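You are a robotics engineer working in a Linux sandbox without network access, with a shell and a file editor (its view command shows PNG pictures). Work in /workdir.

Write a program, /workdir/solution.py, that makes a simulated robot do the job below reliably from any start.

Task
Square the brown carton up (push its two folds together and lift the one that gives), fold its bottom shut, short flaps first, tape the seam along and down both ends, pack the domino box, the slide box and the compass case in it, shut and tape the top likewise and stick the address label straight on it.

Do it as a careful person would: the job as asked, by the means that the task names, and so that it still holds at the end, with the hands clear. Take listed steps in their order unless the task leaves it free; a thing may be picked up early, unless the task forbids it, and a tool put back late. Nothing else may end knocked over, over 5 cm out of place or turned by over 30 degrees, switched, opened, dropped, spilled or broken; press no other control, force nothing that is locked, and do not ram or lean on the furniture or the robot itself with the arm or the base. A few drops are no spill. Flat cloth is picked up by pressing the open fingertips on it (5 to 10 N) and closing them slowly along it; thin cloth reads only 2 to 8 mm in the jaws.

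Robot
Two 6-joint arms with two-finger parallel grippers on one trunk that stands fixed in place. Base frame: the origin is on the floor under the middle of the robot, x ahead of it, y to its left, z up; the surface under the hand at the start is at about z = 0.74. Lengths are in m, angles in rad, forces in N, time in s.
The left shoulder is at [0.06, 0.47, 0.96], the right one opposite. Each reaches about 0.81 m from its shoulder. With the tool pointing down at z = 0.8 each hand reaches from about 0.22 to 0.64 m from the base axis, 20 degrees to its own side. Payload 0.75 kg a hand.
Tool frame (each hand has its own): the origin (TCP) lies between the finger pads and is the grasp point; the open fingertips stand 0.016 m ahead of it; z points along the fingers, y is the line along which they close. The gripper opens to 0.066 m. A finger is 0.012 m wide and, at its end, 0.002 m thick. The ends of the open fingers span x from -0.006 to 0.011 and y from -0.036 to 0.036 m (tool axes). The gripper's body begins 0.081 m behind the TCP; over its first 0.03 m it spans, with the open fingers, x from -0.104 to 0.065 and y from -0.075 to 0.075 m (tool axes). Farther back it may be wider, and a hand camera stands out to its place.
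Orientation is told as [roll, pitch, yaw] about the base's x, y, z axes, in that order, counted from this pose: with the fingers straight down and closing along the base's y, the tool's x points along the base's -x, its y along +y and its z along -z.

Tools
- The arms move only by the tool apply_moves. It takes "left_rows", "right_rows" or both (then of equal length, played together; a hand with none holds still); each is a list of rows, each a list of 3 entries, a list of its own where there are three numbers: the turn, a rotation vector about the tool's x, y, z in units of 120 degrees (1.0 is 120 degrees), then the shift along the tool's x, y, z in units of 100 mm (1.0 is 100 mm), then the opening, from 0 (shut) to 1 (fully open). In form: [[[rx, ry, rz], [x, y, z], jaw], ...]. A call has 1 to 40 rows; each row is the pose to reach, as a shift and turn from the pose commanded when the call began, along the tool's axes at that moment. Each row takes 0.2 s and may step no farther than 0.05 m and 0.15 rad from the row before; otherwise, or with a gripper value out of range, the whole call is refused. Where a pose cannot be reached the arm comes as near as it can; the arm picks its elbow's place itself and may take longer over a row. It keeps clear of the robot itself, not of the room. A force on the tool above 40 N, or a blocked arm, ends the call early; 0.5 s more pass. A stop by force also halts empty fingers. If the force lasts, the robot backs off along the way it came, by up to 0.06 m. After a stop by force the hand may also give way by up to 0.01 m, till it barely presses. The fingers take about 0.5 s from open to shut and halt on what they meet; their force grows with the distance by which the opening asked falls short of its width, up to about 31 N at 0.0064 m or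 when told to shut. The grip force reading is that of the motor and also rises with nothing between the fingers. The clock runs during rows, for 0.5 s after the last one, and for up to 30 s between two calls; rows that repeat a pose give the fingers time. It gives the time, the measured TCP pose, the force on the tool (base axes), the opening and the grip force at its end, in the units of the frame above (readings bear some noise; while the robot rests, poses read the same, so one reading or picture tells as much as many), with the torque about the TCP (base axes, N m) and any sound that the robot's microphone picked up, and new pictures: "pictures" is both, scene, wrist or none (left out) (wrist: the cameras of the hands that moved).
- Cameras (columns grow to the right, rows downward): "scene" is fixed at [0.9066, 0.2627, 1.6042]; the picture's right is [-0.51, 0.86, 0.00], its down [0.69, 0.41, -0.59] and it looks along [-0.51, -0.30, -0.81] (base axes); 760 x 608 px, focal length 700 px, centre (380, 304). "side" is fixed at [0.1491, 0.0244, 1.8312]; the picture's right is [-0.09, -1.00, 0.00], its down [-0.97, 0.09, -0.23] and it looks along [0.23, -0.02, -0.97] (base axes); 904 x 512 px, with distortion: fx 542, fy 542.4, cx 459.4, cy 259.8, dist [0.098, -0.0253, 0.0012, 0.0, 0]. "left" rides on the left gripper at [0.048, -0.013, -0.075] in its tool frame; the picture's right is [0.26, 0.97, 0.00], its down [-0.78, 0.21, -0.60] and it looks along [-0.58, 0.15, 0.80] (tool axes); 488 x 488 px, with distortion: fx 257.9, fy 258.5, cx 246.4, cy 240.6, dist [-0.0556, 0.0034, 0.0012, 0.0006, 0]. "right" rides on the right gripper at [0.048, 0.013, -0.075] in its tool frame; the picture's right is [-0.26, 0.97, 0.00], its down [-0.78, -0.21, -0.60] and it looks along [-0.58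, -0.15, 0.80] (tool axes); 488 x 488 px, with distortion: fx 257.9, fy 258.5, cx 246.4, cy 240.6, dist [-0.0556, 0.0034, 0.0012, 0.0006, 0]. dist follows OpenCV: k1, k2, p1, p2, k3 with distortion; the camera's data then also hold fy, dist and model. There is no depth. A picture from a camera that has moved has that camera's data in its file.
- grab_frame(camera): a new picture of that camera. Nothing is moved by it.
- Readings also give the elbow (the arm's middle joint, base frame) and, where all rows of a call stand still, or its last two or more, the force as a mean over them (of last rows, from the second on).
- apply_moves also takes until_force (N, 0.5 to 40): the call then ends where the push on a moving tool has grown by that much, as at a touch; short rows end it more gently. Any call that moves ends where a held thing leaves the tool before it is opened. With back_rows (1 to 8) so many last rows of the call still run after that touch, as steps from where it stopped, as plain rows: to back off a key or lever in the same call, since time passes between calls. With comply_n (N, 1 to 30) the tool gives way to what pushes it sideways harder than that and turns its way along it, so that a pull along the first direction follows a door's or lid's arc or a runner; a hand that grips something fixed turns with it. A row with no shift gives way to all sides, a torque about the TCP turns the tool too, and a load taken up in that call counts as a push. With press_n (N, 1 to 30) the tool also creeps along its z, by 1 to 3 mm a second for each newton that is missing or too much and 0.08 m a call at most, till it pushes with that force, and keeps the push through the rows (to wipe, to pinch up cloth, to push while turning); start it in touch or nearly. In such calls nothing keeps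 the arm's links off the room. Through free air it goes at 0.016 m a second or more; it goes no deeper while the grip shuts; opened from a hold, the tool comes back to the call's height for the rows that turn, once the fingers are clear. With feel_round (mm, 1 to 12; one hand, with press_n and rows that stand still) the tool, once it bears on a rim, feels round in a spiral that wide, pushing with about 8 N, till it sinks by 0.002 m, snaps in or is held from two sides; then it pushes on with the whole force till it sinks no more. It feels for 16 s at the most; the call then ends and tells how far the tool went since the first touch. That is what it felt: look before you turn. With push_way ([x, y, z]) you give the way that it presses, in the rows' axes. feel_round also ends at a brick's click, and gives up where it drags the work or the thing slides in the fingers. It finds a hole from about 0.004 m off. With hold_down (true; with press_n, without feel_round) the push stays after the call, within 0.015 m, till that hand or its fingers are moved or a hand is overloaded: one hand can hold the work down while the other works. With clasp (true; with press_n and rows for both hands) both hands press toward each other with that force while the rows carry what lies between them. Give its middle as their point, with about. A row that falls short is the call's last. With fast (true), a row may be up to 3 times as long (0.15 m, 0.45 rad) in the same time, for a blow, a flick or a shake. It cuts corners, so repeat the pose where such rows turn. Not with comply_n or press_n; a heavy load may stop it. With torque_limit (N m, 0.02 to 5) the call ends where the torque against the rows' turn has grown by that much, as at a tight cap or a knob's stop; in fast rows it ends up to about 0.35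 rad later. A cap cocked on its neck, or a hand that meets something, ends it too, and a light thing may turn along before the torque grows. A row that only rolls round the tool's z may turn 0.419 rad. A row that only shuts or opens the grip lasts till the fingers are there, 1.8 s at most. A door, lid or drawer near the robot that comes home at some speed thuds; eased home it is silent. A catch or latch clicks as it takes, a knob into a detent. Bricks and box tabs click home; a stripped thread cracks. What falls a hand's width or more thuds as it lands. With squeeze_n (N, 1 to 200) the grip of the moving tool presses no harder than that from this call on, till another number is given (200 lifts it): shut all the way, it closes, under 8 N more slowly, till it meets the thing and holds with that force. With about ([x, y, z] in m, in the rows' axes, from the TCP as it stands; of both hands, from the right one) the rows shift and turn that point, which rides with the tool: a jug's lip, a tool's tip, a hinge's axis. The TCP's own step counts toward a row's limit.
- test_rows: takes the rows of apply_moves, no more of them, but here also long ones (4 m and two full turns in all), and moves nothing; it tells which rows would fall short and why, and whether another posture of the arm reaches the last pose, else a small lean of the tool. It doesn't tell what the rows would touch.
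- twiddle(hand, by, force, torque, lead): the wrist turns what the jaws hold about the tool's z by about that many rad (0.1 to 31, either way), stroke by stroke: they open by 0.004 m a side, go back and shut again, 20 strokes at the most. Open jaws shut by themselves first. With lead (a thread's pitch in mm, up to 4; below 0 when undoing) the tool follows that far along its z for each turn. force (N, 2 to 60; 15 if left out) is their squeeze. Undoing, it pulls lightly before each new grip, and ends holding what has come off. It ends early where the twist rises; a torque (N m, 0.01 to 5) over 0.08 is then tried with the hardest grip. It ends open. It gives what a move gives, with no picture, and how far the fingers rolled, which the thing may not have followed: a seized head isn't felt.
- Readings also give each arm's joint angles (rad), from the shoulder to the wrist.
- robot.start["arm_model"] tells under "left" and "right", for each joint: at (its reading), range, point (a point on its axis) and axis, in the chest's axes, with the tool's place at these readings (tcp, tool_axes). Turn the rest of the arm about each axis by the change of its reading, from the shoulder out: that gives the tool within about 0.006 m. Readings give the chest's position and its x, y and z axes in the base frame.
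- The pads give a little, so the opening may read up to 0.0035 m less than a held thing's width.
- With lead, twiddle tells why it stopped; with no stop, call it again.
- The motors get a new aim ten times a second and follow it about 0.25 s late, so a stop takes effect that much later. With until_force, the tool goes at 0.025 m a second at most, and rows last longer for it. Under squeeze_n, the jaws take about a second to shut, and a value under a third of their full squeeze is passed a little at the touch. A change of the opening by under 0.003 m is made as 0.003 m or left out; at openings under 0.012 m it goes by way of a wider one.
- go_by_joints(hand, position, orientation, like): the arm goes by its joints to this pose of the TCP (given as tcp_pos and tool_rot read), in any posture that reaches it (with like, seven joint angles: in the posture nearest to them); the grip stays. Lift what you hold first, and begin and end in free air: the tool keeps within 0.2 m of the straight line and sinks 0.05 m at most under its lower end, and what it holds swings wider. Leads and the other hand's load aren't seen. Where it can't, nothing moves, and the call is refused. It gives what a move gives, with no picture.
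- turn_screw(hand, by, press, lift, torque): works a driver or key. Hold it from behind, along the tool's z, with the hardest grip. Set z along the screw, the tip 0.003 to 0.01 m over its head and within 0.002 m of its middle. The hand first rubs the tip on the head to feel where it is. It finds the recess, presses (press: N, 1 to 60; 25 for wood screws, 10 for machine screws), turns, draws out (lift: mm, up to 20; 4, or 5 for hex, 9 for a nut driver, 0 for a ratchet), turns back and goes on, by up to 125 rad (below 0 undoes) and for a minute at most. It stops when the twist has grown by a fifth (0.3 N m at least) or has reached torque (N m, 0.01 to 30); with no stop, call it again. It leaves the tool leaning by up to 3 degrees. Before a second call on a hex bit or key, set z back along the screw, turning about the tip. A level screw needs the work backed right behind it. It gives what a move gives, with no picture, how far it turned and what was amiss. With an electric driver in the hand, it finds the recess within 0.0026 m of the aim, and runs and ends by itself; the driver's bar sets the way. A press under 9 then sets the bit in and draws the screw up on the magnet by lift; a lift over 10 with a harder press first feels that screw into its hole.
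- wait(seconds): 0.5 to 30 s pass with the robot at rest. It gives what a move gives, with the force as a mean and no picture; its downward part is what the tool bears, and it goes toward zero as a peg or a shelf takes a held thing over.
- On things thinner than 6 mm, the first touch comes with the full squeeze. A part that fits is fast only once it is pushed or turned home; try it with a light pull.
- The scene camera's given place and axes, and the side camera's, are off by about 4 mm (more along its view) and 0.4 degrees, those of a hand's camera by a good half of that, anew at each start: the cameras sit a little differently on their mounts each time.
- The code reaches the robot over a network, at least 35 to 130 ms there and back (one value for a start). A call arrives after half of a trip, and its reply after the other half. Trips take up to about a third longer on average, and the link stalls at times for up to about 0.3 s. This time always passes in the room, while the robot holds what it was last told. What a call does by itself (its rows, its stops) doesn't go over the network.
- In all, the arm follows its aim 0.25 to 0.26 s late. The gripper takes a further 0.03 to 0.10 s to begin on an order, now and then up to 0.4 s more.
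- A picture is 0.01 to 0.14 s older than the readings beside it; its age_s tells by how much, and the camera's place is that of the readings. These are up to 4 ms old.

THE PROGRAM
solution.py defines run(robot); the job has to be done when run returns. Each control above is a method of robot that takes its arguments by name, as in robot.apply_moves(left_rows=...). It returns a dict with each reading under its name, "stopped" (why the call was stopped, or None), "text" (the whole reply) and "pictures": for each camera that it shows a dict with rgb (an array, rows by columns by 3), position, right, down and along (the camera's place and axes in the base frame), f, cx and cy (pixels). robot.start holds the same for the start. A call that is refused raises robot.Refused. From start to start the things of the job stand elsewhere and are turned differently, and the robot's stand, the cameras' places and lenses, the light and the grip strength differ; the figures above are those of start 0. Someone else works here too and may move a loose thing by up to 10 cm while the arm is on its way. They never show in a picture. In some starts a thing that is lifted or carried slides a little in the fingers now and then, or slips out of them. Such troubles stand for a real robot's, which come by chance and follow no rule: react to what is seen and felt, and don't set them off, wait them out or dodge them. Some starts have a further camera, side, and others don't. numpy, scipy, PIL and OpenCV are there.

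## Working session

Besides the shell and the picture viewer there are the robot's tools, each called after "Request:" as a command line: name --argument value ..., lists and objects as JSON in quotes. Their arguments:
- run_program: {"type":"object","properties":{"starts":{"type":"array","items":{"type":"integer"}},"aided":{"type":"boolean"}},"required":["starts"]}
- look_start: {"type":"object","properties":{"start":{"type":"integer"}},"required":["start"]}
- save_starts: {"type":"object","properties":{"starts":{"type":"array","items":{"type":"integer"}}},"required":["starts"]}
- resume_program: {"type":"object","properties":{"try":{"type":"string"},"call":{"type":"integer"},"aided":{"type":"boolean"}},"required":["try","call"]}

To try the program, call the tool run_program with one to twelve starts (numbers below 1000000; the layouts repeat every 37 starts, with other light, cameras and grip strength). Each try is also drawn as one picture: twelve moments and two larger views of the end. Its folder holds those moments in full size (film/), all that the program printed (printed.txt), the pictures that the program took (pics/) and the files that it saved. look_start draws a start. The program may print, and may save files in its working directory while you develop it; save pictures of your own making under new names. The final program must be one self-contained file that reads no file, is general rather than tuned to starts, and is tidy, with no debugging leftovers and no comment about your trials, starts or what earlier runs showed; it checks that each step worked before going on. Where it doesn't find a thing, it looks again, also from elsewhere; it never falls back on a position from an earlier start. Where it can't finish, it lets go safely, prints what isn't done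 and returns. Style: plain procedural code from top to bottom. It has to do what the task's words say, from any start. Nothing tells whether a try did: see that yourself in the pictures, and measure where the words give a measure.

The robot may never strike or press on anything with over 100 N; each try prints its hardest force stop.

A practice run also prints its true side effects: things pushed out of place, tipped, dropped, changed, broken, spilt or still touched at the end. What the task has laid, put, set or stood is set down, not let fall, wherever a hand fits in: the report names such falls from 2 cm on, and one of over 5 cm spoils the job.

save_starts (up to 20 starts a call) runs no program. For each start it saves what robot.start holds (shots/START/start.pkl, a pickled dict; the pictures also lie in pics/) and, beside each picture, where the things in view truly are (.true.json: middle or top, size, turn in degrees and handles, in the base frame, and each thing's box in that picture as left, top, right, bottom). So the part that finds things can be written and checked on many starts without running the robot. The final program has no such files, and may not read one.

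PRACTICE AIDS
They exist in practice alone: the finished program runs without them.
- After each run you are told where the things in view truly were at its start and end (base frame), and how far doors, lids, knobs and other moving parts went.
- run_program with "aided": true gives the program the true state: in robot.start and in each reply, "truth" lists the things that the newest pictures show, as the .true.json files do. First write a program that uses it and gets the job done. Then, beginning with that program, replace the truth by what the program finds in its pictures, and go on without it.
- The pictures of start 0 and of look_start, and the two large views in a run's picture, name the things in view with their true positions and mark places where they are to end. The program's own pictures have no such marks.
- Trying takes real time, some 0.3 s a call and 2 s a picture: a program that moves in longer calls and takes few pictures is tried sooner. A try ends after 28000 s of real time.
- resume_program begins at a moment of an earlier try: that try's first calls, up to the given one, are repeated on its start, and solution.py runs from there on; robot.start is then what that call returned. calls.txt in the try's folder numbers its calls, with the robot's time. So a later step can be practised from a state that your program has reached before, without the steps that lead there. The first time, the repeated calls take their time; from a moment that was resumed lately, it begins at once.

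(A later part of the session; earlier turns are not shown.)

```bash
cd /workdir; ls; ls dev runs; wc -l dev/*.py; cat dev/p1_base.py
```

```text
dev
pics
runs
shots
solution.py
start0
tmp
dev:
calib.py
calib2.py
calres.pkl
dev_rt.py
e1.py
e2.py
e3.py
e4.py
e5.py
lib0.py
mont.py
off.py
p1_base.py
p2_see.py
servo.py
t1.py
vis.py

runs:
004_start0
005_start0
006_start9
007_start9
008_start27
008_start9
   59 dev/calib.py
   48 dev/calib2.py
   30 dev/dev_rt.py
   12 dev/e1.py
   19 dev/e2.py
   17 dev/e3.py
   12 dev/e4.py
   24 dev/e5.py
  117 dev/lib0.py
   20 dev/mont.py
   41 dev/off.py
  298 dev/p1_base.py
  355 dev/p2_see.py
   22 dev/servo.py
    9 dev/t1.py
   41 dev/vis.py
 1124 total
"""Set up, pack, tape and label the brown carton."""
import cv2
import numpy as np
from scipy.ndimage import map_coordinates
from scipy.spatial.transform import Rotation

TABLE = 0.74
X, Y, Z = np.eye(3)
DOWN = np.diag([-1.0, 1.0, -1.0])
HANDS = ('left', 'right')
SIGN = {'left': -1.0, 'right': 1.0}

# What the program knows: commands, calibration and where things are.
S = {'cmd': {}, 'aim': {}, 'way': {}, 'jaw': {}, 'cal': {}}
LINK = {}


class Failed(Exception):
    """A step that can't be finished."""


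# ---------------------------------------------------------------- geometry

def unit(v):
    v = np.asarray(v, float)
    return v / np.linalg.norm(v)


def turn(vector):
    return cv2.Rodrigues(np.asarray(vector, float))[0]


def rot(axis, degrees):
    return turn(unit(axis) * np.radians(degrees))


def pose(p=(0, 0, 0), R=np.eye(3)):
    T = np.eye(4)
    T[:3, :3] = R
    T[:3, 3] = p
    return T


def small(x):
    """Pose from a shift and a rotation vector."""
    return pose(x[:3], turn(x[3:6]))


def planar(x, y, yaw, z=TABLE):
    return pose([x, y, z], turn([0, 0, yaw]))


def yaw_of(T):
    return np.arctan2(T[1, 0], T[0, 0])


def wrap(angle):
    return (angle + np.pi) % (2 * np.pi) - np.pi


def inv(T):
    return pose(-T[:3, :3].T @ T[:3, 3], T[:3, :3].T)


def apply(T, points):
    return np.asarray(points, float) @ T[:3, :3].T + T[:3, 3]


def shifted(T, d):
    return pose(T[:3, 3] + d, T[:3, :3])


def frame(z, y):
    """Axes with the given z, and y as near as can be to the given one."""
    z = unit(z)
    y = unit(np.asarray(y, float) - z * np.dot(y, z))
    return np.column_stack([np.cross(y, z), y, z])


def tip(p, R):
    """Tool pose that puts the middle between the fingertips at p."""
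    return pose(np.asarray(p, float) - R @ [0.002, 0, 0.016], R)


def rotvec(R):
    return Rotation.from_matrix(R).as_rotvec()


def between(A, B, t):
    R = A[:3, :3] @ turn(t * rotvec(A[:3, :3].T @ B[:3, :3]))
    return pose(A[:3, 3] + t * (B[:3, 3] - A[:3, 3]), R)


def gap(A, B):
    cos = (np.trace(A[:3, :3].T @ B[:3, :3]) - 1) / 2
    return np.linalg.norm(A[:3, 3] - B[:3, 3]), np.arccos(np.clip(cos, -1, 1))


# -------------------------------------------------------------- kinematics

LIMITS = np.array([[-3.054, 3.054], [-1.815, 1.222], [0.035, 3.107],
                   [-3.054, 3.054], [-1.833, 2.199], [-3.054, 3.054]])
LINKS = np.array([[0, 0, 0], [0, 0, 0], [0.0595, 0, 0.3], [0, 0, 0.2], [0, 0, 0.1], [0, 0, 0.1997]])
FRICTION = np.array([0.0016, 0.0130, 0.0068, 0.002, 0.002, 0.002])
# An arm's calibration: joint offsets (6), base pose (6), camera mount (6).
ARM_PRIOR = np.r_[np.radians([1, 1, 1, 3, 3, 3]), [0.007] * 3, np.radians([0.8, 0.8, 0.01]),
                  [0.002] * 3, np.radians([0.25] * 3)]
NOMINAL = np.zeros(18)


def shoulder(hand, cal):
    return shifted(small(cal[6:12]), [0.06, -0.47 * SIGN[hand], 0.96])


def chain(hand, q, cal=None):
    """Frames of the six links; the last is the tool's."""
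    cal = S['cal'][hand] if cal is None else cal
    T, frames = shoulder(hand, cal), []
    for j, angle in enumerate(q + cal[:6]):
        T = T @ pose(LINKS[j], turn(angle * (Y if j in (1, 2, 4) else SIGN[hand] * Z)))
        frames.append(T)
    return frames


def fk(hand, q, cal=None):
    return chain(hand, q, cal)[-1]


def postures(hand, T, cal=None):
    """Joint readings for a tool pose: none, or one for each way the wrist can bend."""
    cal = S['cal'][hand] if cal is None else cal
    s, T = SIGN[hand], inv(shoulder(hand, cal)) @ T
    w = T[:3, 3] - LINKS[5, 2] * T[:3, 2]
    upper, lower, crank = np.hypot(0.3, 0.0595), 0.3, np.arctan2(0.0595, 0.3)
    cos = (w @ w - upper ** 2 - lower ** 2) / (2 * upper * lower)
    if abs(cos) > 1:
        return []
    waist, bend = np.arctan2(w[1], w[0]), np.arccos(cos)
    lift = np.arctan2(np.hypot(w[0], w[1]), w[2]) - np.arctan2(lower * np.sin(bend), upper + lower * cos) - crank
    M = (turn(waist * Z) @ turn((lift + bend + crank) * Y)).T @ T[:3, :3]
    pitch = np.arccos(np.clip(M[2, 2], -1, 1))
    return [wrap(np.array([s * waist, lift, bend + crank, s * np.arctan2(k * M[1, 2], k * M[0, 2]), k * pitch,
                           s * np.arctan2(k * M[2, 1], -k * M[2, 0])]) - cal[:6]) for k in (1, -1)]


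def margin(q):
    """How far the joints are from their ends and from a stretched elbow."""
    return min(np.min(q - LIMITS[:, 0]), np.min(LIMITS[:, 1] - q), q[2] - 0.36)


def nearest(hand, T, like, cal=None):
    found = [q for q in postures(hand, T, cal) if margin(q) > 0.02]
    return min(found, key=lambda q: np.abs(q - like).sum()) if found else None


def sag(hand, q):
    """How far gravity pulls the joints from their command."""
    F = chain(hand, q, NOMINAL)
    masses = [(1, 0.8, apply(F[1], [0.04, 0, 0.2])), (2, 0.32, apply(F[2], [0, 0, 0.1])),
              (2, 0.41, apply(F[3], [0, 0, 0.05])), (2, 0.7, apply(F[4], [0, 0, 0.1]))]
    out = np.zeros(6)
    for j in (1, 2):
        out[j] = 0.0026 * sum(F[j][:3, 1] @ np.cross(c - F[j][:3, 3], -9.81 * m * Z) for k, m, c in masses if k >= j)
    return out


def read_pose(hand, reply):
    return pose(reply[hand + '_tcp_pos'], Rotation.from_euler('xyz', reply[hand + '_tool_rot']).as_matrix() @ DOWN)


def joints(hand):
    """The joint readings, refined by the finer reading of the tool's place."""
    q = np.delete(LINK['last'][hand + '_joint angles'], 2)
    fine = min(postures(hand, read_pose(hand, LINK['last']), NOMINAL) or [q], key=lambda p: np.abs(p - q).sum())
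    return fine if np.abs(fine - q).max() < 0.01 else q


def tool(hand):
    """Where the tool truly is."""
    return fk(hand, joints(hand))


def aimed(hand):
    """Where the tool was last sent."""
    return fk(hand, S['aim'][hand])


def width(hand):
    return LINK['last'][hand + '_width']


# ------------------------------------------------------------------ motion

def call(name, **args):
    reply = getattr(LINK['robot'], name)(**args)
    if name != 'grab_frame':
        LINK['last'] = reply
    after_call(name, reply)  # DEV
    return reply


def resync(hand):
    """Give the arm a command that is known exactly: to stay where it is."""
    q = joints(hand)
    T = fk(hand, q - sag(hand, q), NOMINAL)
    call('go_by_joints', hand=hand, position=T[:3, 3].tolist(), like=np.insert(q, 2, 0).tolist(),
         orientation=Rotation.from_matrix(T[:3, :3] @ DOWN).as_euler('xyz').tolist())
    S['cmd'][hand], S['aim'][hand], S['way'][hand] = T, q, np.zeros(6)


def follow(hand, poses, start=None):
    """Joint path through the poses, or None if the arm can't follow them."""
    q, path = S['aim'][hand] if start is None else start, []
    for T in poses:
        new = nearest(hand, T, q)
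        if new is None or np.abs(new - q).max() > 0.9:
            return None
        q = new
        path.append(q)
    return path


def subdivide(ways, step, angle):
    """Cut the hands' way points into common small steps."""
    out = {hand: [] for hand in ways}
    for k in range(max(len(way) for way in ways.values()) - 1):
        legs = {hand: (way[min(k, len(way) - 1)], way[min(k + 1, len(way) - 1)]) for hand, way in ways.items()}
        sizes = [gap(*leg) for leg in legs.values()]
        n = int(max(1, *(np.ceil(max(d / step, a / angle) - 1e-6) for d, a in sizes)))
        for hand, leg in legs.items():
            out[hand] += [between(*leg, (i + 1) / n) for i in range(n)]
    return out


def play(paths, jaws=None, rest=0, **options):
    """Run joint paths, one row for each point, making up for sag and friction."""
    jaws = jaws or {}
    poses, openings = {}, {}
    for hand, path in paths.items():
        poses[hand], q, way = [], S['aim'][hand], S['way'][hand]
        for new in path:
            way = np.clip(way + (new - q) / 0.002, -1, 1)
            q = new
            poses[hand].append(fk(hand, q - sag(hand, q) + way * FRICTION, NOMINAL))
        poses[hand] += poses[hand][-1:] * rest
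        S['aim'][hand], S['way'][hand] = q, way
        openings[hand] = np.resize(jaws.get(hand, S['jaw'][hand]), len(path)).tolist()
        openings[hand] += openings[hand][-1:] * rest
        S['jaw'][hand] = openings[hand][-1]
    for i in range(0, len(next(iter(poses.values()))), 40):
        args = dict(options)
        for hand in paths:
            steps = [inv(S['cmd'][hand]) @ T for T in poses[hand][i:i + 40]]
            args[hand + '_rows'] = [[(rotvec(D[:3, :3]) / np.radians(120)).tolist(), (10 * D[:3, 3]).tolist(), jaw]
                                    for D, jaw in zip(steps, openings[hand][i:i + 40])]
            S['cmd'][hand] = poses[hand][i:i + 40][-1]
        reply = call('apply_moves', **args)
        if reply['stopped'] or 'out of reach' in reply['text']:
            for hand in paths:
                resync(hand)
            return False
    return True


def move(left=None, right=None, jaws=None, step=0.03, angle=0.11, rest=0, **options):
    """Move the hands in straight lines through one pose or a list of poses each."""
    goals = {'left': left, 'right': right}
    ways = {}
    for hand in HANDS:
        if goals[hand] is not None or hand in (jaws or {}):
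            goal = aimed(hand) if goals[hand] is None else goals[hand]
            ways[hand] = [aimed(hand)] + (goal if isinstance(goal, list) else [goal])
    paths = {hand: follow(hand, poses) for hand, poses in subdivide(ways, step, angle).items()}
    for hand, path in paths.items():
        if path is None:
            raise Failed('the %s arm does not reach' % hand)
    return play(paths, jaws, rest, **options)


def swing(goals, jaws=None, speed=1.0):
    """Move by joints, through one posture or a list of postures for each hand."""
    ways = {hand: [S['aim'][hand]] + (goal if isinstance(goal, list) else [goal]) for hand, goal in goals.items()}
    paths = {hand: [] for hand in goals}
    for k in range(max(len(way) for way in ways.values()) - 1):
        legs = {hand: (way[min(k, len(way) - 1)], way[min(k + 1, len(way) - 1)]) for hand, way in ways.items()}
        n = 1
        for hand, (a, b) in legs.items():
            poses = [fk(hand, a + t * (b - a)) for t in np.linspace(0, 1, 9)]
            d, r = 8 * np.max([gap(A, B) for A, B in zip(poses, poses[1:])], 0)
            n = max(n, int(np.ceil(max(d / 0.033, r / 0.115, np.abs(b - a).max() / 0.2) / speed)))
        for hand, (a, b) in legs.items():
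            paths[hand] += [a + (i + 1) / n * (b - a) for i in range(n)]
    return play(paths, jaws)


def grip(rest=3, **jaws):
    return move(jaws=jaws, rest=rest)
```

```bash
cd /workdir; cat dev/p2_see.py; cat dev/dev_rt.py dev/off.py dev/t1.py dev/mont.py
```

```text
# ----------------------------------------------------------------- cameras

FIXED_PRIOR = np.r_[[0.005] * 3, np.radians([0.4] * 3)]


def view(name, picture):
    """A picture with what is needed to place its camera."""
    axes = np.column_stack([picture['right'], picture['down'], picture['along']])
    u, _, vt = np.linalg.svd(axes)
    v = {'name': name, 'rgb': np.asarray(picture['rgb']), 'told': pose(picture['position'], u @ vt),
         'f': np.array([picture['f'], picture.get('fy', picture['f'])]),
         'c': np.array([picture['cx'], picture['cy']]), 'dist': np.array(picture.get('dist', np.zeros(5)), float),
         'q': {hand: joints(hand) for hand in HANDS}, 'width': {hand: width(hand) for hand in HANDS}}
    if name in HANDS:
        v['told'] = inv(read_pose(name, LINK['last'])) @ v['told']
    v['T'] = camera_pose(v, S['cal'][name])
    return v


def camera_pose(v, cal):
    if v['name'] in HANDS:
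        return fk(v['name'], v['q'][v['name']], cal) @ v['told'] @ small(cal[12:])
    return v['told'] @ small(cal)


def look(*names):
    return [view(name, call('grab_frame', camera=name)['pictures'][name]) for name in names]


def fixed_cameras():
    return [name for name in ('side', 'scene') if name in S['cal']]


def project(v, points, T=None):
    T = v['T'] if T is None else T
    p = (np.asarray(points, float) - T[:3, 3]) @ T[:3, :3]
    z = np.maximum(p[..., 2], 1e-4)
    x, y = p[..., 0] / z, p[..., 1] / z
    k1, k2, p1, p2, k3 = v['dist']
    r = np.minimum(x * x + y * y, 3.0)
    g = 1 + r * (k1 + r * (k2 + r * k3))
    return np.stack([x * g + 2 * p1 * x * y + p2 * (r + 2 * x * x),
                     y * g + p1 * (r + 2 * y * y) + 2 * p2 * x * y], -1) * v['f'] + v['c']


def inside(v, pixels, border=0):
    rows, cols = v['rgb'].shape[:2]
    return np.all((pixels >= border) & (pixels <= [cols - 1 - border, rows - 1 - border]), -1)


def rays(v, pixels):
    K = np.array([[v['f'][0], 0, v['c'][0]], [0, v['f'][1], v['c'][1]], [0, 0, 1]])
    xy = cv2.undistortPoints(np.asarray(pixels, float).reshape(-1, 1, 2), K, v['dist'])[:, 0]
    return np.c_[xy, np.ones(len(xy))] @ v['T'][:3, :3].T


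def on_level(v, pixels, z):
    d = rays(v, pixels)
    return v['T'][:3, 3] + d * ((z - v['T'][2, 3]) / d[:, 2:])


def sample(image, pixels):
    """Image values at fractional pixels."""
    flat = pixels.reshape(-1, 2)[:, ::-1].T
    if image.ndim == 2:
        return map_coordinates(image, flat, order=1, mode='nearest').reshape(pixels.shape[:-1])
    return np.stack([sample(image[..., k], pixels) for k in range(image.shape[2])], -1)


def hsv(rgb):
    rgb = np.asarray(rgb, np.float32)
    out = cv2.cvtColor(rgb.reshape(-1, 1, 3) / 255, cv2.COLOR_RGB2HSV).reshape(rgb.shape)
    return out[..., 0], out[..., 1], out[..., 2]


def is_card(rgb):
    h, s, v = hsv(rgb)
    return (h > 25) & (h < 43) & (s > 0.31) & (s < 0.66) & (v > 0.3)


def is_robot(rgb):
    _, s, v = hsv(rgb)
    return (v < 0.17) | ((s < 0.14) & (v < 0.5))


def arm_balls(hand, q, opening):
    """An arm and its hand as balls: centres and radii. The fingers' balls come first."""
    F = chain(hand, q)
    parts = [[x, side * (opening / 2 + y), z, r] for side in (-1, 1) for x, y, z, r in (
        (0.002, 0.002, 0.011, 0.006), (0.002, 0.005, 0, 0.010), (0.002, 0.008, -0.014, 0.014),
        (0.002, 0.012, -0.031, 0.019), (-0.012, 0.016, -0.052, 0.017), (0.014, 0.016, -0.052, 0.017),
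        (0, 0.016, -0.07, 0.02))]
    parts += [[x, y, -0.089, 0.018] for x in (-0.017, 0.017) for y in (-0.062, -0.035, 0, 0.035, 0.062)]
    parts += [[0.054, 0.013 * SIGN[hand], -0.081, 0.013], [-0.084, 0, -0.117, 0.029], [-0.045, 0, -0.12, 0.018],
              [0, 0, -0.12, 0.032], [0, 0, -0.155, 0.036], [0, 0, -0.195, 0.04]]
    parts = np.array(parts)
    fore = apply(F[2], [[0, 0, z] for z in np.arange(0, 0.28, 0.034)])
    upper = apply(F[1], [[0, 0, z] for z in np.arange(0, 0.31, 0.05)])
    return np.vstack([apply(F[5], parts[:, :3]), fore, upper]), np.r_[parts[:, 3], [0.038] * 9, [0.045] * 7]


def behind_arms(v, points, slack=0.004):
    """Which points the arms hide from a camera."""
    eye = v['T'][:3, 3]
    d = points - eye
    far = np.linalg.norm(d, axis=1)
    hidden = np.zeros(len(points), bool)
    for hand in HANDS:
        centres, radii = arm_balls(hand, v['q'][hand], v['width'][hand])
        if hand == v['name']:
            centres, radii = centres[:14], radii[:14] - slack
        along = (d / far[:, None]) @ (centres - eye).T
        off = np.sum((centres - eye) ** 2, 1) - along ** 2
        hidden |= np.any((along > 0) & (along < far[:, None]) & (off < (radii + slack) ** 2), 1)
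    return hidden


def hits(eye, points, poses, halves):
    """For the ray to each point and each block: at what share of the way it enters (inf if never)."""
    R = poses[:, :3, :3]
    o = np.einsum('bi,bij->bj', eye - poses[:, :3, 3], R)
    d = np.einsum('ni,bij->nbj', points - eye, R) + 1e-12
    a, b = (-halves - o) / d, (halves - o) / d
    enter, leave = np.minimum(a, b).max(2), np.maximum(a, b).min(2)
    return np.where((enter < leave) & (enter > 0), enter, np.inf)


def block_corners(poses, halves):
    signs = np.array([[i, j, k] for i in (-1, 1) for j in (-1, 1) for k in (-1, 1)])
    return np.array([apply(T, signs * half) for T, half in zip(poses, halves)])


def level_map(v, image, centre, reach, z, cell):
    """An image resampled on a level plane; zero where the camera doesn't see it."""
    ticks = np.arange(-round(reach / cell), round(reach / cell) + 1) * cell
    points = np.stack(np.broadcast_arrays(centre[0] + ticks[None], centre[1] + ticks[:, None], z), -1)
    pixels = project(v, points).astype(np.float32)
    return cv2.remap(image.astype(np.float32), pixels[..., 0], pixels[..., 1], cv2.INTER_LINEAR)


def colour_votes(v, colour):
    """Per pixel: 1 for the colour, -1 for another, 0 where the robot is."""
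    rgb = cv2.GaussianBlur(v['rgb'], (0, 0), 1.0)
    votes = np.where(colour(rgb), 1.0, -1.0)
    arms = np.zeros(votes.shape, np.uint8)
    for hand in HANDS:
        centres, radii = arm_balls(hand, v['q'][hand], v['width'][hand])
        depths = (centres - v['T'][:3, 3]) @ v['T'][:3, 2]
        for pixel, radius, depth in zip(project(v, centres), radii, depths):
            if depth > 0.02 and np.abs(pixel).max() < 3000:
                cv2.circle(arms, tuple(pixel.astype(int).tolist()), int((radius + 0.012) / depth * v['f'][0]), 1, -1)
    _, s, value = hsv(rgb)
    votes[(arms > 0) & (votes < 0) & ((s < 0.22) | (value < 0.3))] = 0
    return votes


def search(views, votes, solids, centre, reach, yaws, cell=0.004):
    """Best place on the table for a shape (convex solids about its foot): x, y, yaw, match."""
    z = TABLE + np.mean([solid[:, 2].mean() for solid in solids])
    half = int(1.5 * max(np.abs(solid).max() for solid in solids) / cell) + 10
    maps = [level_map(v, vote, centre, reach + half * cell, z, cell) for v, vote in zip(views, votes)]
    best = (0, 0, 0, -np.inf)
    for yaw in yaws:
        score, total = 0, 0
        for v, seen in zip(views, maps):
            eye, mask = v['T'][:3, 3], np.zeros((2 * half + 1,) * 2, np.uint8)
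            for solid in solids:
                d = apply(planar(*centre[:2], yaw), solid) - eye
                flat = (eye + d * (z - eye[2]) / d[:, 2:])[:, :2] - centre[:2]
                hull = cv2.convexHull(np.round((flat / cell + half) * 8).astype(np.int32))
                cv2.fillConvexPoly(mask, hull, 1, shift=3)
            halo = cv2.dilate(mask, np.ones((9, 9), np.uint8)) - mask
            template = mask / mask.sum() - 0.6 * halo / halo.sum()
            score = score + cv2.matchTemplate(seen, template.astype(np.float32), cv2.TM_CCORR)
            total += 1.6
        row, col = np.unravel_index(np.argmax(score), score.shape)
        if score[row, col] / total > best[3]:
            middle = (len(score) - 1) / 2
            best = (centre[0] + (col - middle) * cell, centre[1] + (row - middle) * cell, yaw, score[row, col] / total)
    return best


def find_edges(v, points, outward, along, colour, window):
    """Near each projected edge point, the step out of the colour: pixel, normal, found, could be seen."""
    if 'soft' not in v:
        v['soft'] = cv2.GaussianBlur(v['rgb'].astype(np.float32), (0, 0), 0.8)
    pixels = project(v, points)
    t = project(v, points + 1e-3 * along) - pixels
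    n = t[:, ::-1] * [1, -1] / (np.linalg.norm(t, axis=1)[:, None] + 1e-9)
    n *= np.where(np.sum(n * (project(v, points + 1e-3 * outward) - pixels), 1) < 0, -1, 1)[:, None]
    offsets = np.arange(-2 * window - 6, 2 * window + 7) / 2
    line = pixels[:, None] + offsets[:, None] * n[:, None]
    profile = sample(v['soft'], line)
    own, robot, shown = colour(profile), is_robot(profile), inside(v, line, 1)
    a, b = profile[:, 4:-8], profile[:, 8:-4]
    step = np.linalg.norm(a - b, axis=2) / (np.linalg.norm(a + b, axis=2) / 2 + 60)
    valid = own[:, :-12] & shown[:, :-12] & shown[:, 12:] & ~(robot[:, 12:] & (window > 5))
    score = step * valid * np.where(own[:, 12:], 0.7, 1) * np.exp(-0.5 * (offsets[6:-6] / window) ** 2)
    k = np.clip(score.argmax(1), 1, score.shape[1] - 2)
    low, top, high = (step[np.arange(len(k)), k + i] for i in (-1, 0, 1))
    found = (score[np.arange(len(k)), k] > 0.035) & (top >= 0.97 * low) & (top >= 0.97 * high)
    fine = np.clip((high - low) / (2 * np.maximum(2 * top - low - high, 1e-6)), -1, 1)
    middle = len(offsets) // 2
    return pixels + (offsets[6:-6][k] + fine / 2)[:, None] * n, n, found, shown[:, middle] & ~robot[:, middle - 6]


def refine(views, model, outline, x, sigma, windows, cameras=None):
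    """Fit the numbers x of a model to edges. Gives x, its spread and each view's share of edges found.

    model(x) gives the poses of its bodies, outline(poses, view, window) the edge points to look for.
    """
    x, start, free = np.array(x, float), np.array(x, float), np.flatnonzero(sigma)
    sigma = np.asarray(sigma, float)[free]
    cameras = cameras or (lambda _: [v['T'] for v in views])
    for window in windows:
        poses, matches = model(x), []
        for v, T in zip(views, cameras(x)):
            v['T'] = T
            body, local, outward, along, colour = outline(poses, v, window)
            points, outward, along = (np.einsum('nij,nj->ni', poses[body, :3, :3], a) for a in (local, outward, along))
            pixels, n, found, shown = find_edges(v, points + poses[body, :3, 3], outward, along, colour, window)
            matches.append((body[found], np.c_[local, np.ones(len(local))][found], pixels[found], n[found], shown.sum()))

        def misses(x):
            poses = model(x)
            return [np.sum((project(v, np.einsum('nij,nj->ni', poses[body, :3], local), T) - pixels) * n, 1)
                    for v, T, (body, local, pixels, n, _) in zip(views, cameras(x), matches)]

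        r = np.concatenate(misses(x))
        J = np.column_stack([(np.concatenate(misses(x + 1e-5 * np.eye(len(x))[j])) - r) / 1e-5 for j in free]) * sigma
        now, change = (x - start)[free] / sigma, np.zeros(len(free))
        for scale in np.geomspace(window, max(0.7, window / 6), 8):
            w = 0.5 / (1 + ((r + J @ change) / scale) ** 2) ** 2 / max(1.0, scale)
            H = J.T @ (w[:, None] * J) + np.eye(len(free))
            change = -np.linalg.solve(H, J.T @ (w * r) + now)
        x[free] += change * sigma
    spread = np.zeros(len(x))
    spread[free] = np.sqrt(np.diag(np.linalg.inv(H))) * sigma
    counts = np.array([[np.sum(np.abs(r) < 1.5), match[4]] for r, match in zip(misses(x), matches)])
    for v, T in zip(views, cameras(x)):
        v['T'] = T
    return x, spread, counts


def face_edges(poses, halves, v, faces, spacing):
    """Points along the rims of faces (block, axis, side) that the camera sees, and whether a block lies beyond."""
    body, local, outward, along = [], [], [], []
    for b, axis, side in faces:
        for k in range(3):
            if k != axis:
                m = 3 - k - axis
                count = max(2, int(2 * halves[b, m] / spacing))
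                for s in (-1, 1):
                    p = np.zeros((count, 3))
                    p[:, axis], p[:, k] = side * halves[b, axis], s * halves[b, k]
                    p[:, m] = np.linspace(-1, 1, count) * (halves[b, m] - 0.005)
                    body += [b] * count
                    local.append(p)
                    outward += [s * np.eye(3)[k]] * count
                    along += [np.eye(3)[m]] * count
    body, local, outward, along = np.array(body), np.vstack(local), np.array(outward), np.array(along)
    eye = v['T'][:3, 3]
    points, inner, outer = (np.einsum('nij,nj->ni', poses[body, :3, :3], local + d * outward) + poses[body, :3, 3]
                            for d in (0, -0.003, 0.007))
    keep = inside(v, project(v, points), 2) & ((points - eye) @ v['T'][:3, 2] > 0.02) & ~behind_arms(v, points)
    keep &= (hits(eye, inner, poses, halves).min(1) > 0.995) & (hits(eye, points, poses, halves * 0.98).min(1) > 0.98)
    beyond = hits(eye, outer, poses, halves)
    return body[keep], local[keep], outward[keep], along[keep], beyond[keep]


# -------------------------------------------------------------- the carton

LENGTH, BREADTH, HEIGHT, CARD, FLAP = 0.2205, 0.150, 0.096, 0.0035, 0.0755
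# The carton's x runs along its long walls, its z toward its bottom. The walls are front (-y), right,
# back and left. Its shape is the angle of its corners, then the inward angles of the four bottom
# flaps and the four top flaps.
FLAT = np.r_[np.radians(2), np.zeros(8)]
ON_FRONT = np.column_stack([X, Z, -Y])
PLATES = np.array([[LENGTH / 2, HEIGHT / 2, CARD / 2], [BREADTH / 2, HEIGHT / 2 - CARD, CARD / 2]] * 2
                  + [[LENGTH / 2 - 0.003, FLAP / 2, CARD / 2], [BREADTH / 2 - 0.003, FLAP / 2, CARD / 2]] * 4)


def plates(T, shape):
    """Poses of the four walls and eight flaps; each has its z outward and its y toward the bottom."""
    slant = np.array([np.cos(shape[0]), np.sin(shape[0]), 0])
    runs = [X, slant, -X, -slant]
    middles = [-slant * BREADTH / 2, X * LENGTH / 2, slant * BREADTH / 2, -X * LENGTH / 2]
    out = []
    for run, middle in zip(runs, middles):
        normal = np.array([run[1], -run[0], 0])
        out.append(T @ pose(middle + normal * CARD / 2, np.column_stack([run, Z, normal])))
    for k, angle in enumerate(shape[1:]):
        end = 1 if k < 4 else -1
        hinge = pose([0, end * PLATES[k % 4, 1], 0], turn([-end * angle, 0, 0]))
        out.append(out[k % 4] @ hinge @ pose([0, end * FLAP / 2, 0]))
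    return np.array(out)


def carton_outline(poses, v, window):
    """Edges of the carton to look for: at first only its outline, later also the clear edges within."""
    eye = v['T'][:3, 3]
    facing = np.einsum('bi,bi->b', eye - poses[:, :3, 3], poses[:, :3, 2])
    facing /= np.linalg.norm(eye - poses[:, :3, 3], axis=1)
    faces = [(b, 2, np.sign(f)) for b, f in enumerate(facing) if abs(f) > 0.12]
    body, local, outward, along, beyond = face_edges(poses, PLATES, v, faces, 0.012)
    keep = np.isinf(beyond.min(1))
    if window <= 5:
        other = poses[beyond.argmin(1), :3, 2]
        hinged = np.where(body < 4, outward[:, 0] == 0, outward[:, 1] * np.where(body < 8, 1, -1) < 0)
        creased = np.abs(np.sum(other * poses[body, :3, 2], 1)) < 0.8
        keep |= creased | ((body >= 4) & ~hinged)
    return body[keep], local[keep], outward[keep], along[keep], is_card


def lying(x, y, yaw, corner):
    """The carton's pose when it lies on its front wall, with its middle over x, y."""
    return planar(x, y, yaw, TABLE + CARD + BREADTH / 2 * np.sin(corner)) @ pose(R=ON_FRONT)


def find_flat_carton(views):
    """x, y and yaw of the flat carton, with its short top panel toward the robot's left."""
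    solids = block_corners(plates(lying(0, 0, 0, FLAT[0]), FLAT), PLATES) - TABLE * Z
    votes = [colour_votes(v, is_card) for v in views]
    x, y, yaw, _ = search(views, votes, solids, np.array([0.42, 0.0]), 0.26, np.radians(np.arange(-170, -10, 5)), 0.006)
    return search(views, votes, solids, np.array([x, y]), 0.02, yaw + np.radians(np.arange(-4, 5)))


def calibrate(groups, places, windows):
    """Fit arms and cameras to groups of pictures, each of the flat carton at one place."""
    names = list(S['cal'])
    priors = [ARM_PRIOR if name in HANDS else FIXED_PRIOR for name in names]
    cuts = np.cumsum([len(prior) for prior in priors])
    views = [v for group in groups for v in group]
    for k, group in enumerate(groups):
        for v in group:
            v['group'] = k

    def model(x):
        return np.vstack([plates(lying(*place, FLAT[0]), FLAT) for place in x[cuts[-1]:].reshape(-1, 3)])

    def outline(poses, v, window):
        body, *rest = carton_outline(poses[12 * v['group']:12 * v['group'] + 12], v, window)
        return body + 12 * v['group'], *rest

    def cameras(x):
        cal = dict(zip(names, np.split(x, cuts)))
        return [camera_pose(v, cal[v['name']]) for v in views]

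    start = np.r_[np.zeros(cuts[-1]), np.ravel(places)]
    x, spread, counts = refine(views, model, outline, start, np.r_[np.concatenate(priors), [0.02, 0.02, 0.05] * len(groups)],
                               windows, cameras)
    S['cal'] = dict(zip(names, np.split(x, cuts)))
    return x[cuts[-1]:].reshape(-1, 3), spread, counts


# ---- DEV runtime
import pickle, base64, time, traceback
np.set_printoptions(precision=4, suppress=True, linewidth=220)
def log(*a):
    with open('log.txt', 'a') as f: print(*a, file=f)
def after_call(name, r):
    S['n'] = S.get('n', 0) + 1
    if r.get('truth') is not None: LINK['truth'] = {t['name']: t for t in r['truth']}
    if name == 'grab_frame': return
    s = '#%d t=%.0f' % (S['n'], r['time_s'])
    for h in HANDS:
        if h in S['aim'] and LINK.get('was' + h) is not S['aim'][h]:
            LINK['was' + h] = S['aim'][h]
            M, C = tool(h), aimed(h)
            s += ' | %s %s e%s r%s F%s w%.1f' % (h[0], np.round(M[:3, 3], 3), np.round((M[:3, 3] - C[:3, 3]) * 1000).astype(int), np.round(np.degrees(rotvec(M[:3, :3] @ C[:3, :3].T)), 1), np.round(r[h + '_wrist_force']).astype(int), r[h + '_width'] * 1000)
    if r['stopped']: s += ' STOP ' + str(r['stopped'])
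    extra = [l for l in r['text'].split('\n') if not l.startswith(('left_', 'right_', 'chest', 'time_s', 'left joints', 'right joints'))]
    log(' '.join(s.split()), *extra)
def mark(name):
    log('== MARK', name, S.get('n', 0))
    pickle.dump(S, open('mark_%s.pkl' % name, 'wb'))
def show(*names):
    T = LINK.get('truth', {})
    for n, t in T.items():
        if any(k in n for k in names) and 'now' not in t and 'centre' in t: log('     T', n, t['centre'], 'yaw', t['yaw'], 'tilt', t['tilt'], t['foot_top_z'], t.get('handles', ''))
    if 'carton' in names and T: log('     A', ' '.join('%s=%d' % (''.join(w[0] if w not in ('back',) else 'K' for w in n.split()[2:]), t['now']) for n, t in sorted(T.items()) if 'now' in t))
def keep(name, x):
    LINK['kept'] = LINK.get('kept', 0) + 1
    pickle.dump(x, open('keep_%03d_%s.pkl' % (S.get('n', 0), name), 'wb'))
"""offline loader of the solution parts"""
import glob, os, pickle, json, sys
os.chdir('/workdir/dev')
for _f in sorted(glob.glob('/workdir/dev/p[0-9]*.py')) + ['/workdir/dev/dev_rt.py']:
    exec(compile(open(_f).read(), _f, 'exec'))
def log(*a):
    if VERBOSE: print(*a)
VERBOSE = True
def keep(*a): pass
def mark(*a): pass
def things(s):
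    T = {}
    for c in ['scene', 'side', 'left', 'right']:
        f = f'/workdir/shots/{s}/pics/000_{c}.true.json'
        if os.path.exists(f):
            for t in json.load(open(f))['things']: T[t['name']] = t
    return T
def start_views(s):
    st = pickle.load(open(f'/workdir/shots/{s}/start.pkl', 'rb')); LINK['last'] = st
    S['cal'] = {n: np.zeros(18 if n in HANDS else 6) for n in st['pictures']}
    return {n: view(n, p) for n, p in st['pictures'].items()}
def starts(): return sorted(int(x) for x in os.listdir('/workdir/shots'))
def grid(ims, cols, out='/workdir/tmp/a.png', w=None):
    if w: ims = [cv2.resize(i, (w, int(i.shape[0] * w / i.shape[1])), interpolation=cv2.INTER_AREA if w < i.shape[1] else cv2.INTER_CUBIC) for i in ims]
    ims = [i if i.ndim == 3 else np.dstack([i] * 3) for i in ims]
    W = max(i.shape[1] for i in ims); rows = []
    for k in range(0, len(ims), cols):
        r = ims[k:k + cols]; H = max(i.shape[0] for i in r)
        r = [cv2.copyMakeBorder(i.astype(np.uint8), 0, H - i.shape[0], 0, W - i.shape[1], 0) for i in r] + [np.zeros((H, W, 3), np.uint8)] * (cols - len(r))
        rows.append(np.hstack(r))
    cv2.imwrite(out, np.vstack(rows)[:, :, ::-1])
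def draw(v, poses, outline=None, window=3):
    im = v['rgb'].copy()
    body, local, outward, along, colour = (outline or carton_outline)(poses, v, window)
    P = np.einsum('nij,nj->ni', poses[body, :3, :3], local) + poses[body, :3, 3]
    O, A = (np.einsum('nij,nj->ni', poses[body, :3, :3], a) for a in (outward, along))
    if len(P):
        px, n, found, shown = find_edges(v, P, O, A, colour, window); uv = project(v, P)
        good = found & (np.linalg.norm(px - uv, axis=1) < 1.5)
        for p, g in zip(uv, good): cv2.circle(im, tuple(np.round(p * 8).astype(int).tolist()), 10, (0, 255, 0) if g else (255, 0, 255), -1, cv2.LINE_AA, 3)
    return im
exec(open('/workdir/dev/off.py').read())
out=[]
for s in starts():
    V=start_views(s); T=things(s); t0=time.time()
    r=find_flat_carton([V['side'],V['scene']]); r2=find_flat_carton([V['scene']])
    if 'brown carton' in T:
        c=T['brown carton']; a=np.radians(c['yaw']); tr=np.array([c['centre'][0]+0.075*np.cos(a),c['centre'][1]+0.075*np.sin(a),a])
        out.append('%d:%s %.2f/%s %.2f'%(s,np.round((r[:3]-tr)*[1000,1000,57.3]).astype(int),r[3],np.round((r2[:3]-tr)*[1000,1000,57.3]).astype(int),r2[3]))
print(' | '.join(out),time.time()-t0)
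import sys, cv2, numpy as np, os
def mont(files, out, cols=3, w=620, crop=None):
    ims=[]
    for f in files:
        im=cv2.imread(f)
        if crop: im=im[crop[1]:crop[3],crop[0]:crop[2]]
        s=w/im.shape[1]
        im=cv2.resize(im,None,fx=s,fy=s,interpolation=cv2.INTER_CUBIC if s>1 else cv2.INTER_AREA)[:, :w]
        if im.shape[1]<w: im=cv2.copyMakeBorder(im,0,0,0,w-im.shape[1],0)
        cv2.putText(im,os.path.basename(f)[:-4],(5,18),0,0.6,(0,255,0),2); ims.append(im)
    rows=[]
    for i in range(0,len(ims),cols):
        r=ims[i:i+cols]; H=max(x.shape[0] for x in r)
        r=[cv2.copyMakeBorder(x,0,H-x.shape[0],0,0,0) for x in r]+[np.zeros((H,w,3),np.uint8)]*(cols-len(r))
        rows.append(np.hstack(r))
    cv2.imwrite(out,np.vstack(rows),[cv2.IMWRITE_JPEG_QUALITY,90])
if __name__=='__main__':
    a=sys.argv[1:]; crop=None
    if a[2].startswith('c='): crop=list(map(int,a.pop(2)[2:].split(',')))
    mont(a[2:],'/workdir/tmp/v.jpg',int(a[0]),int(a[1]),crop)
```

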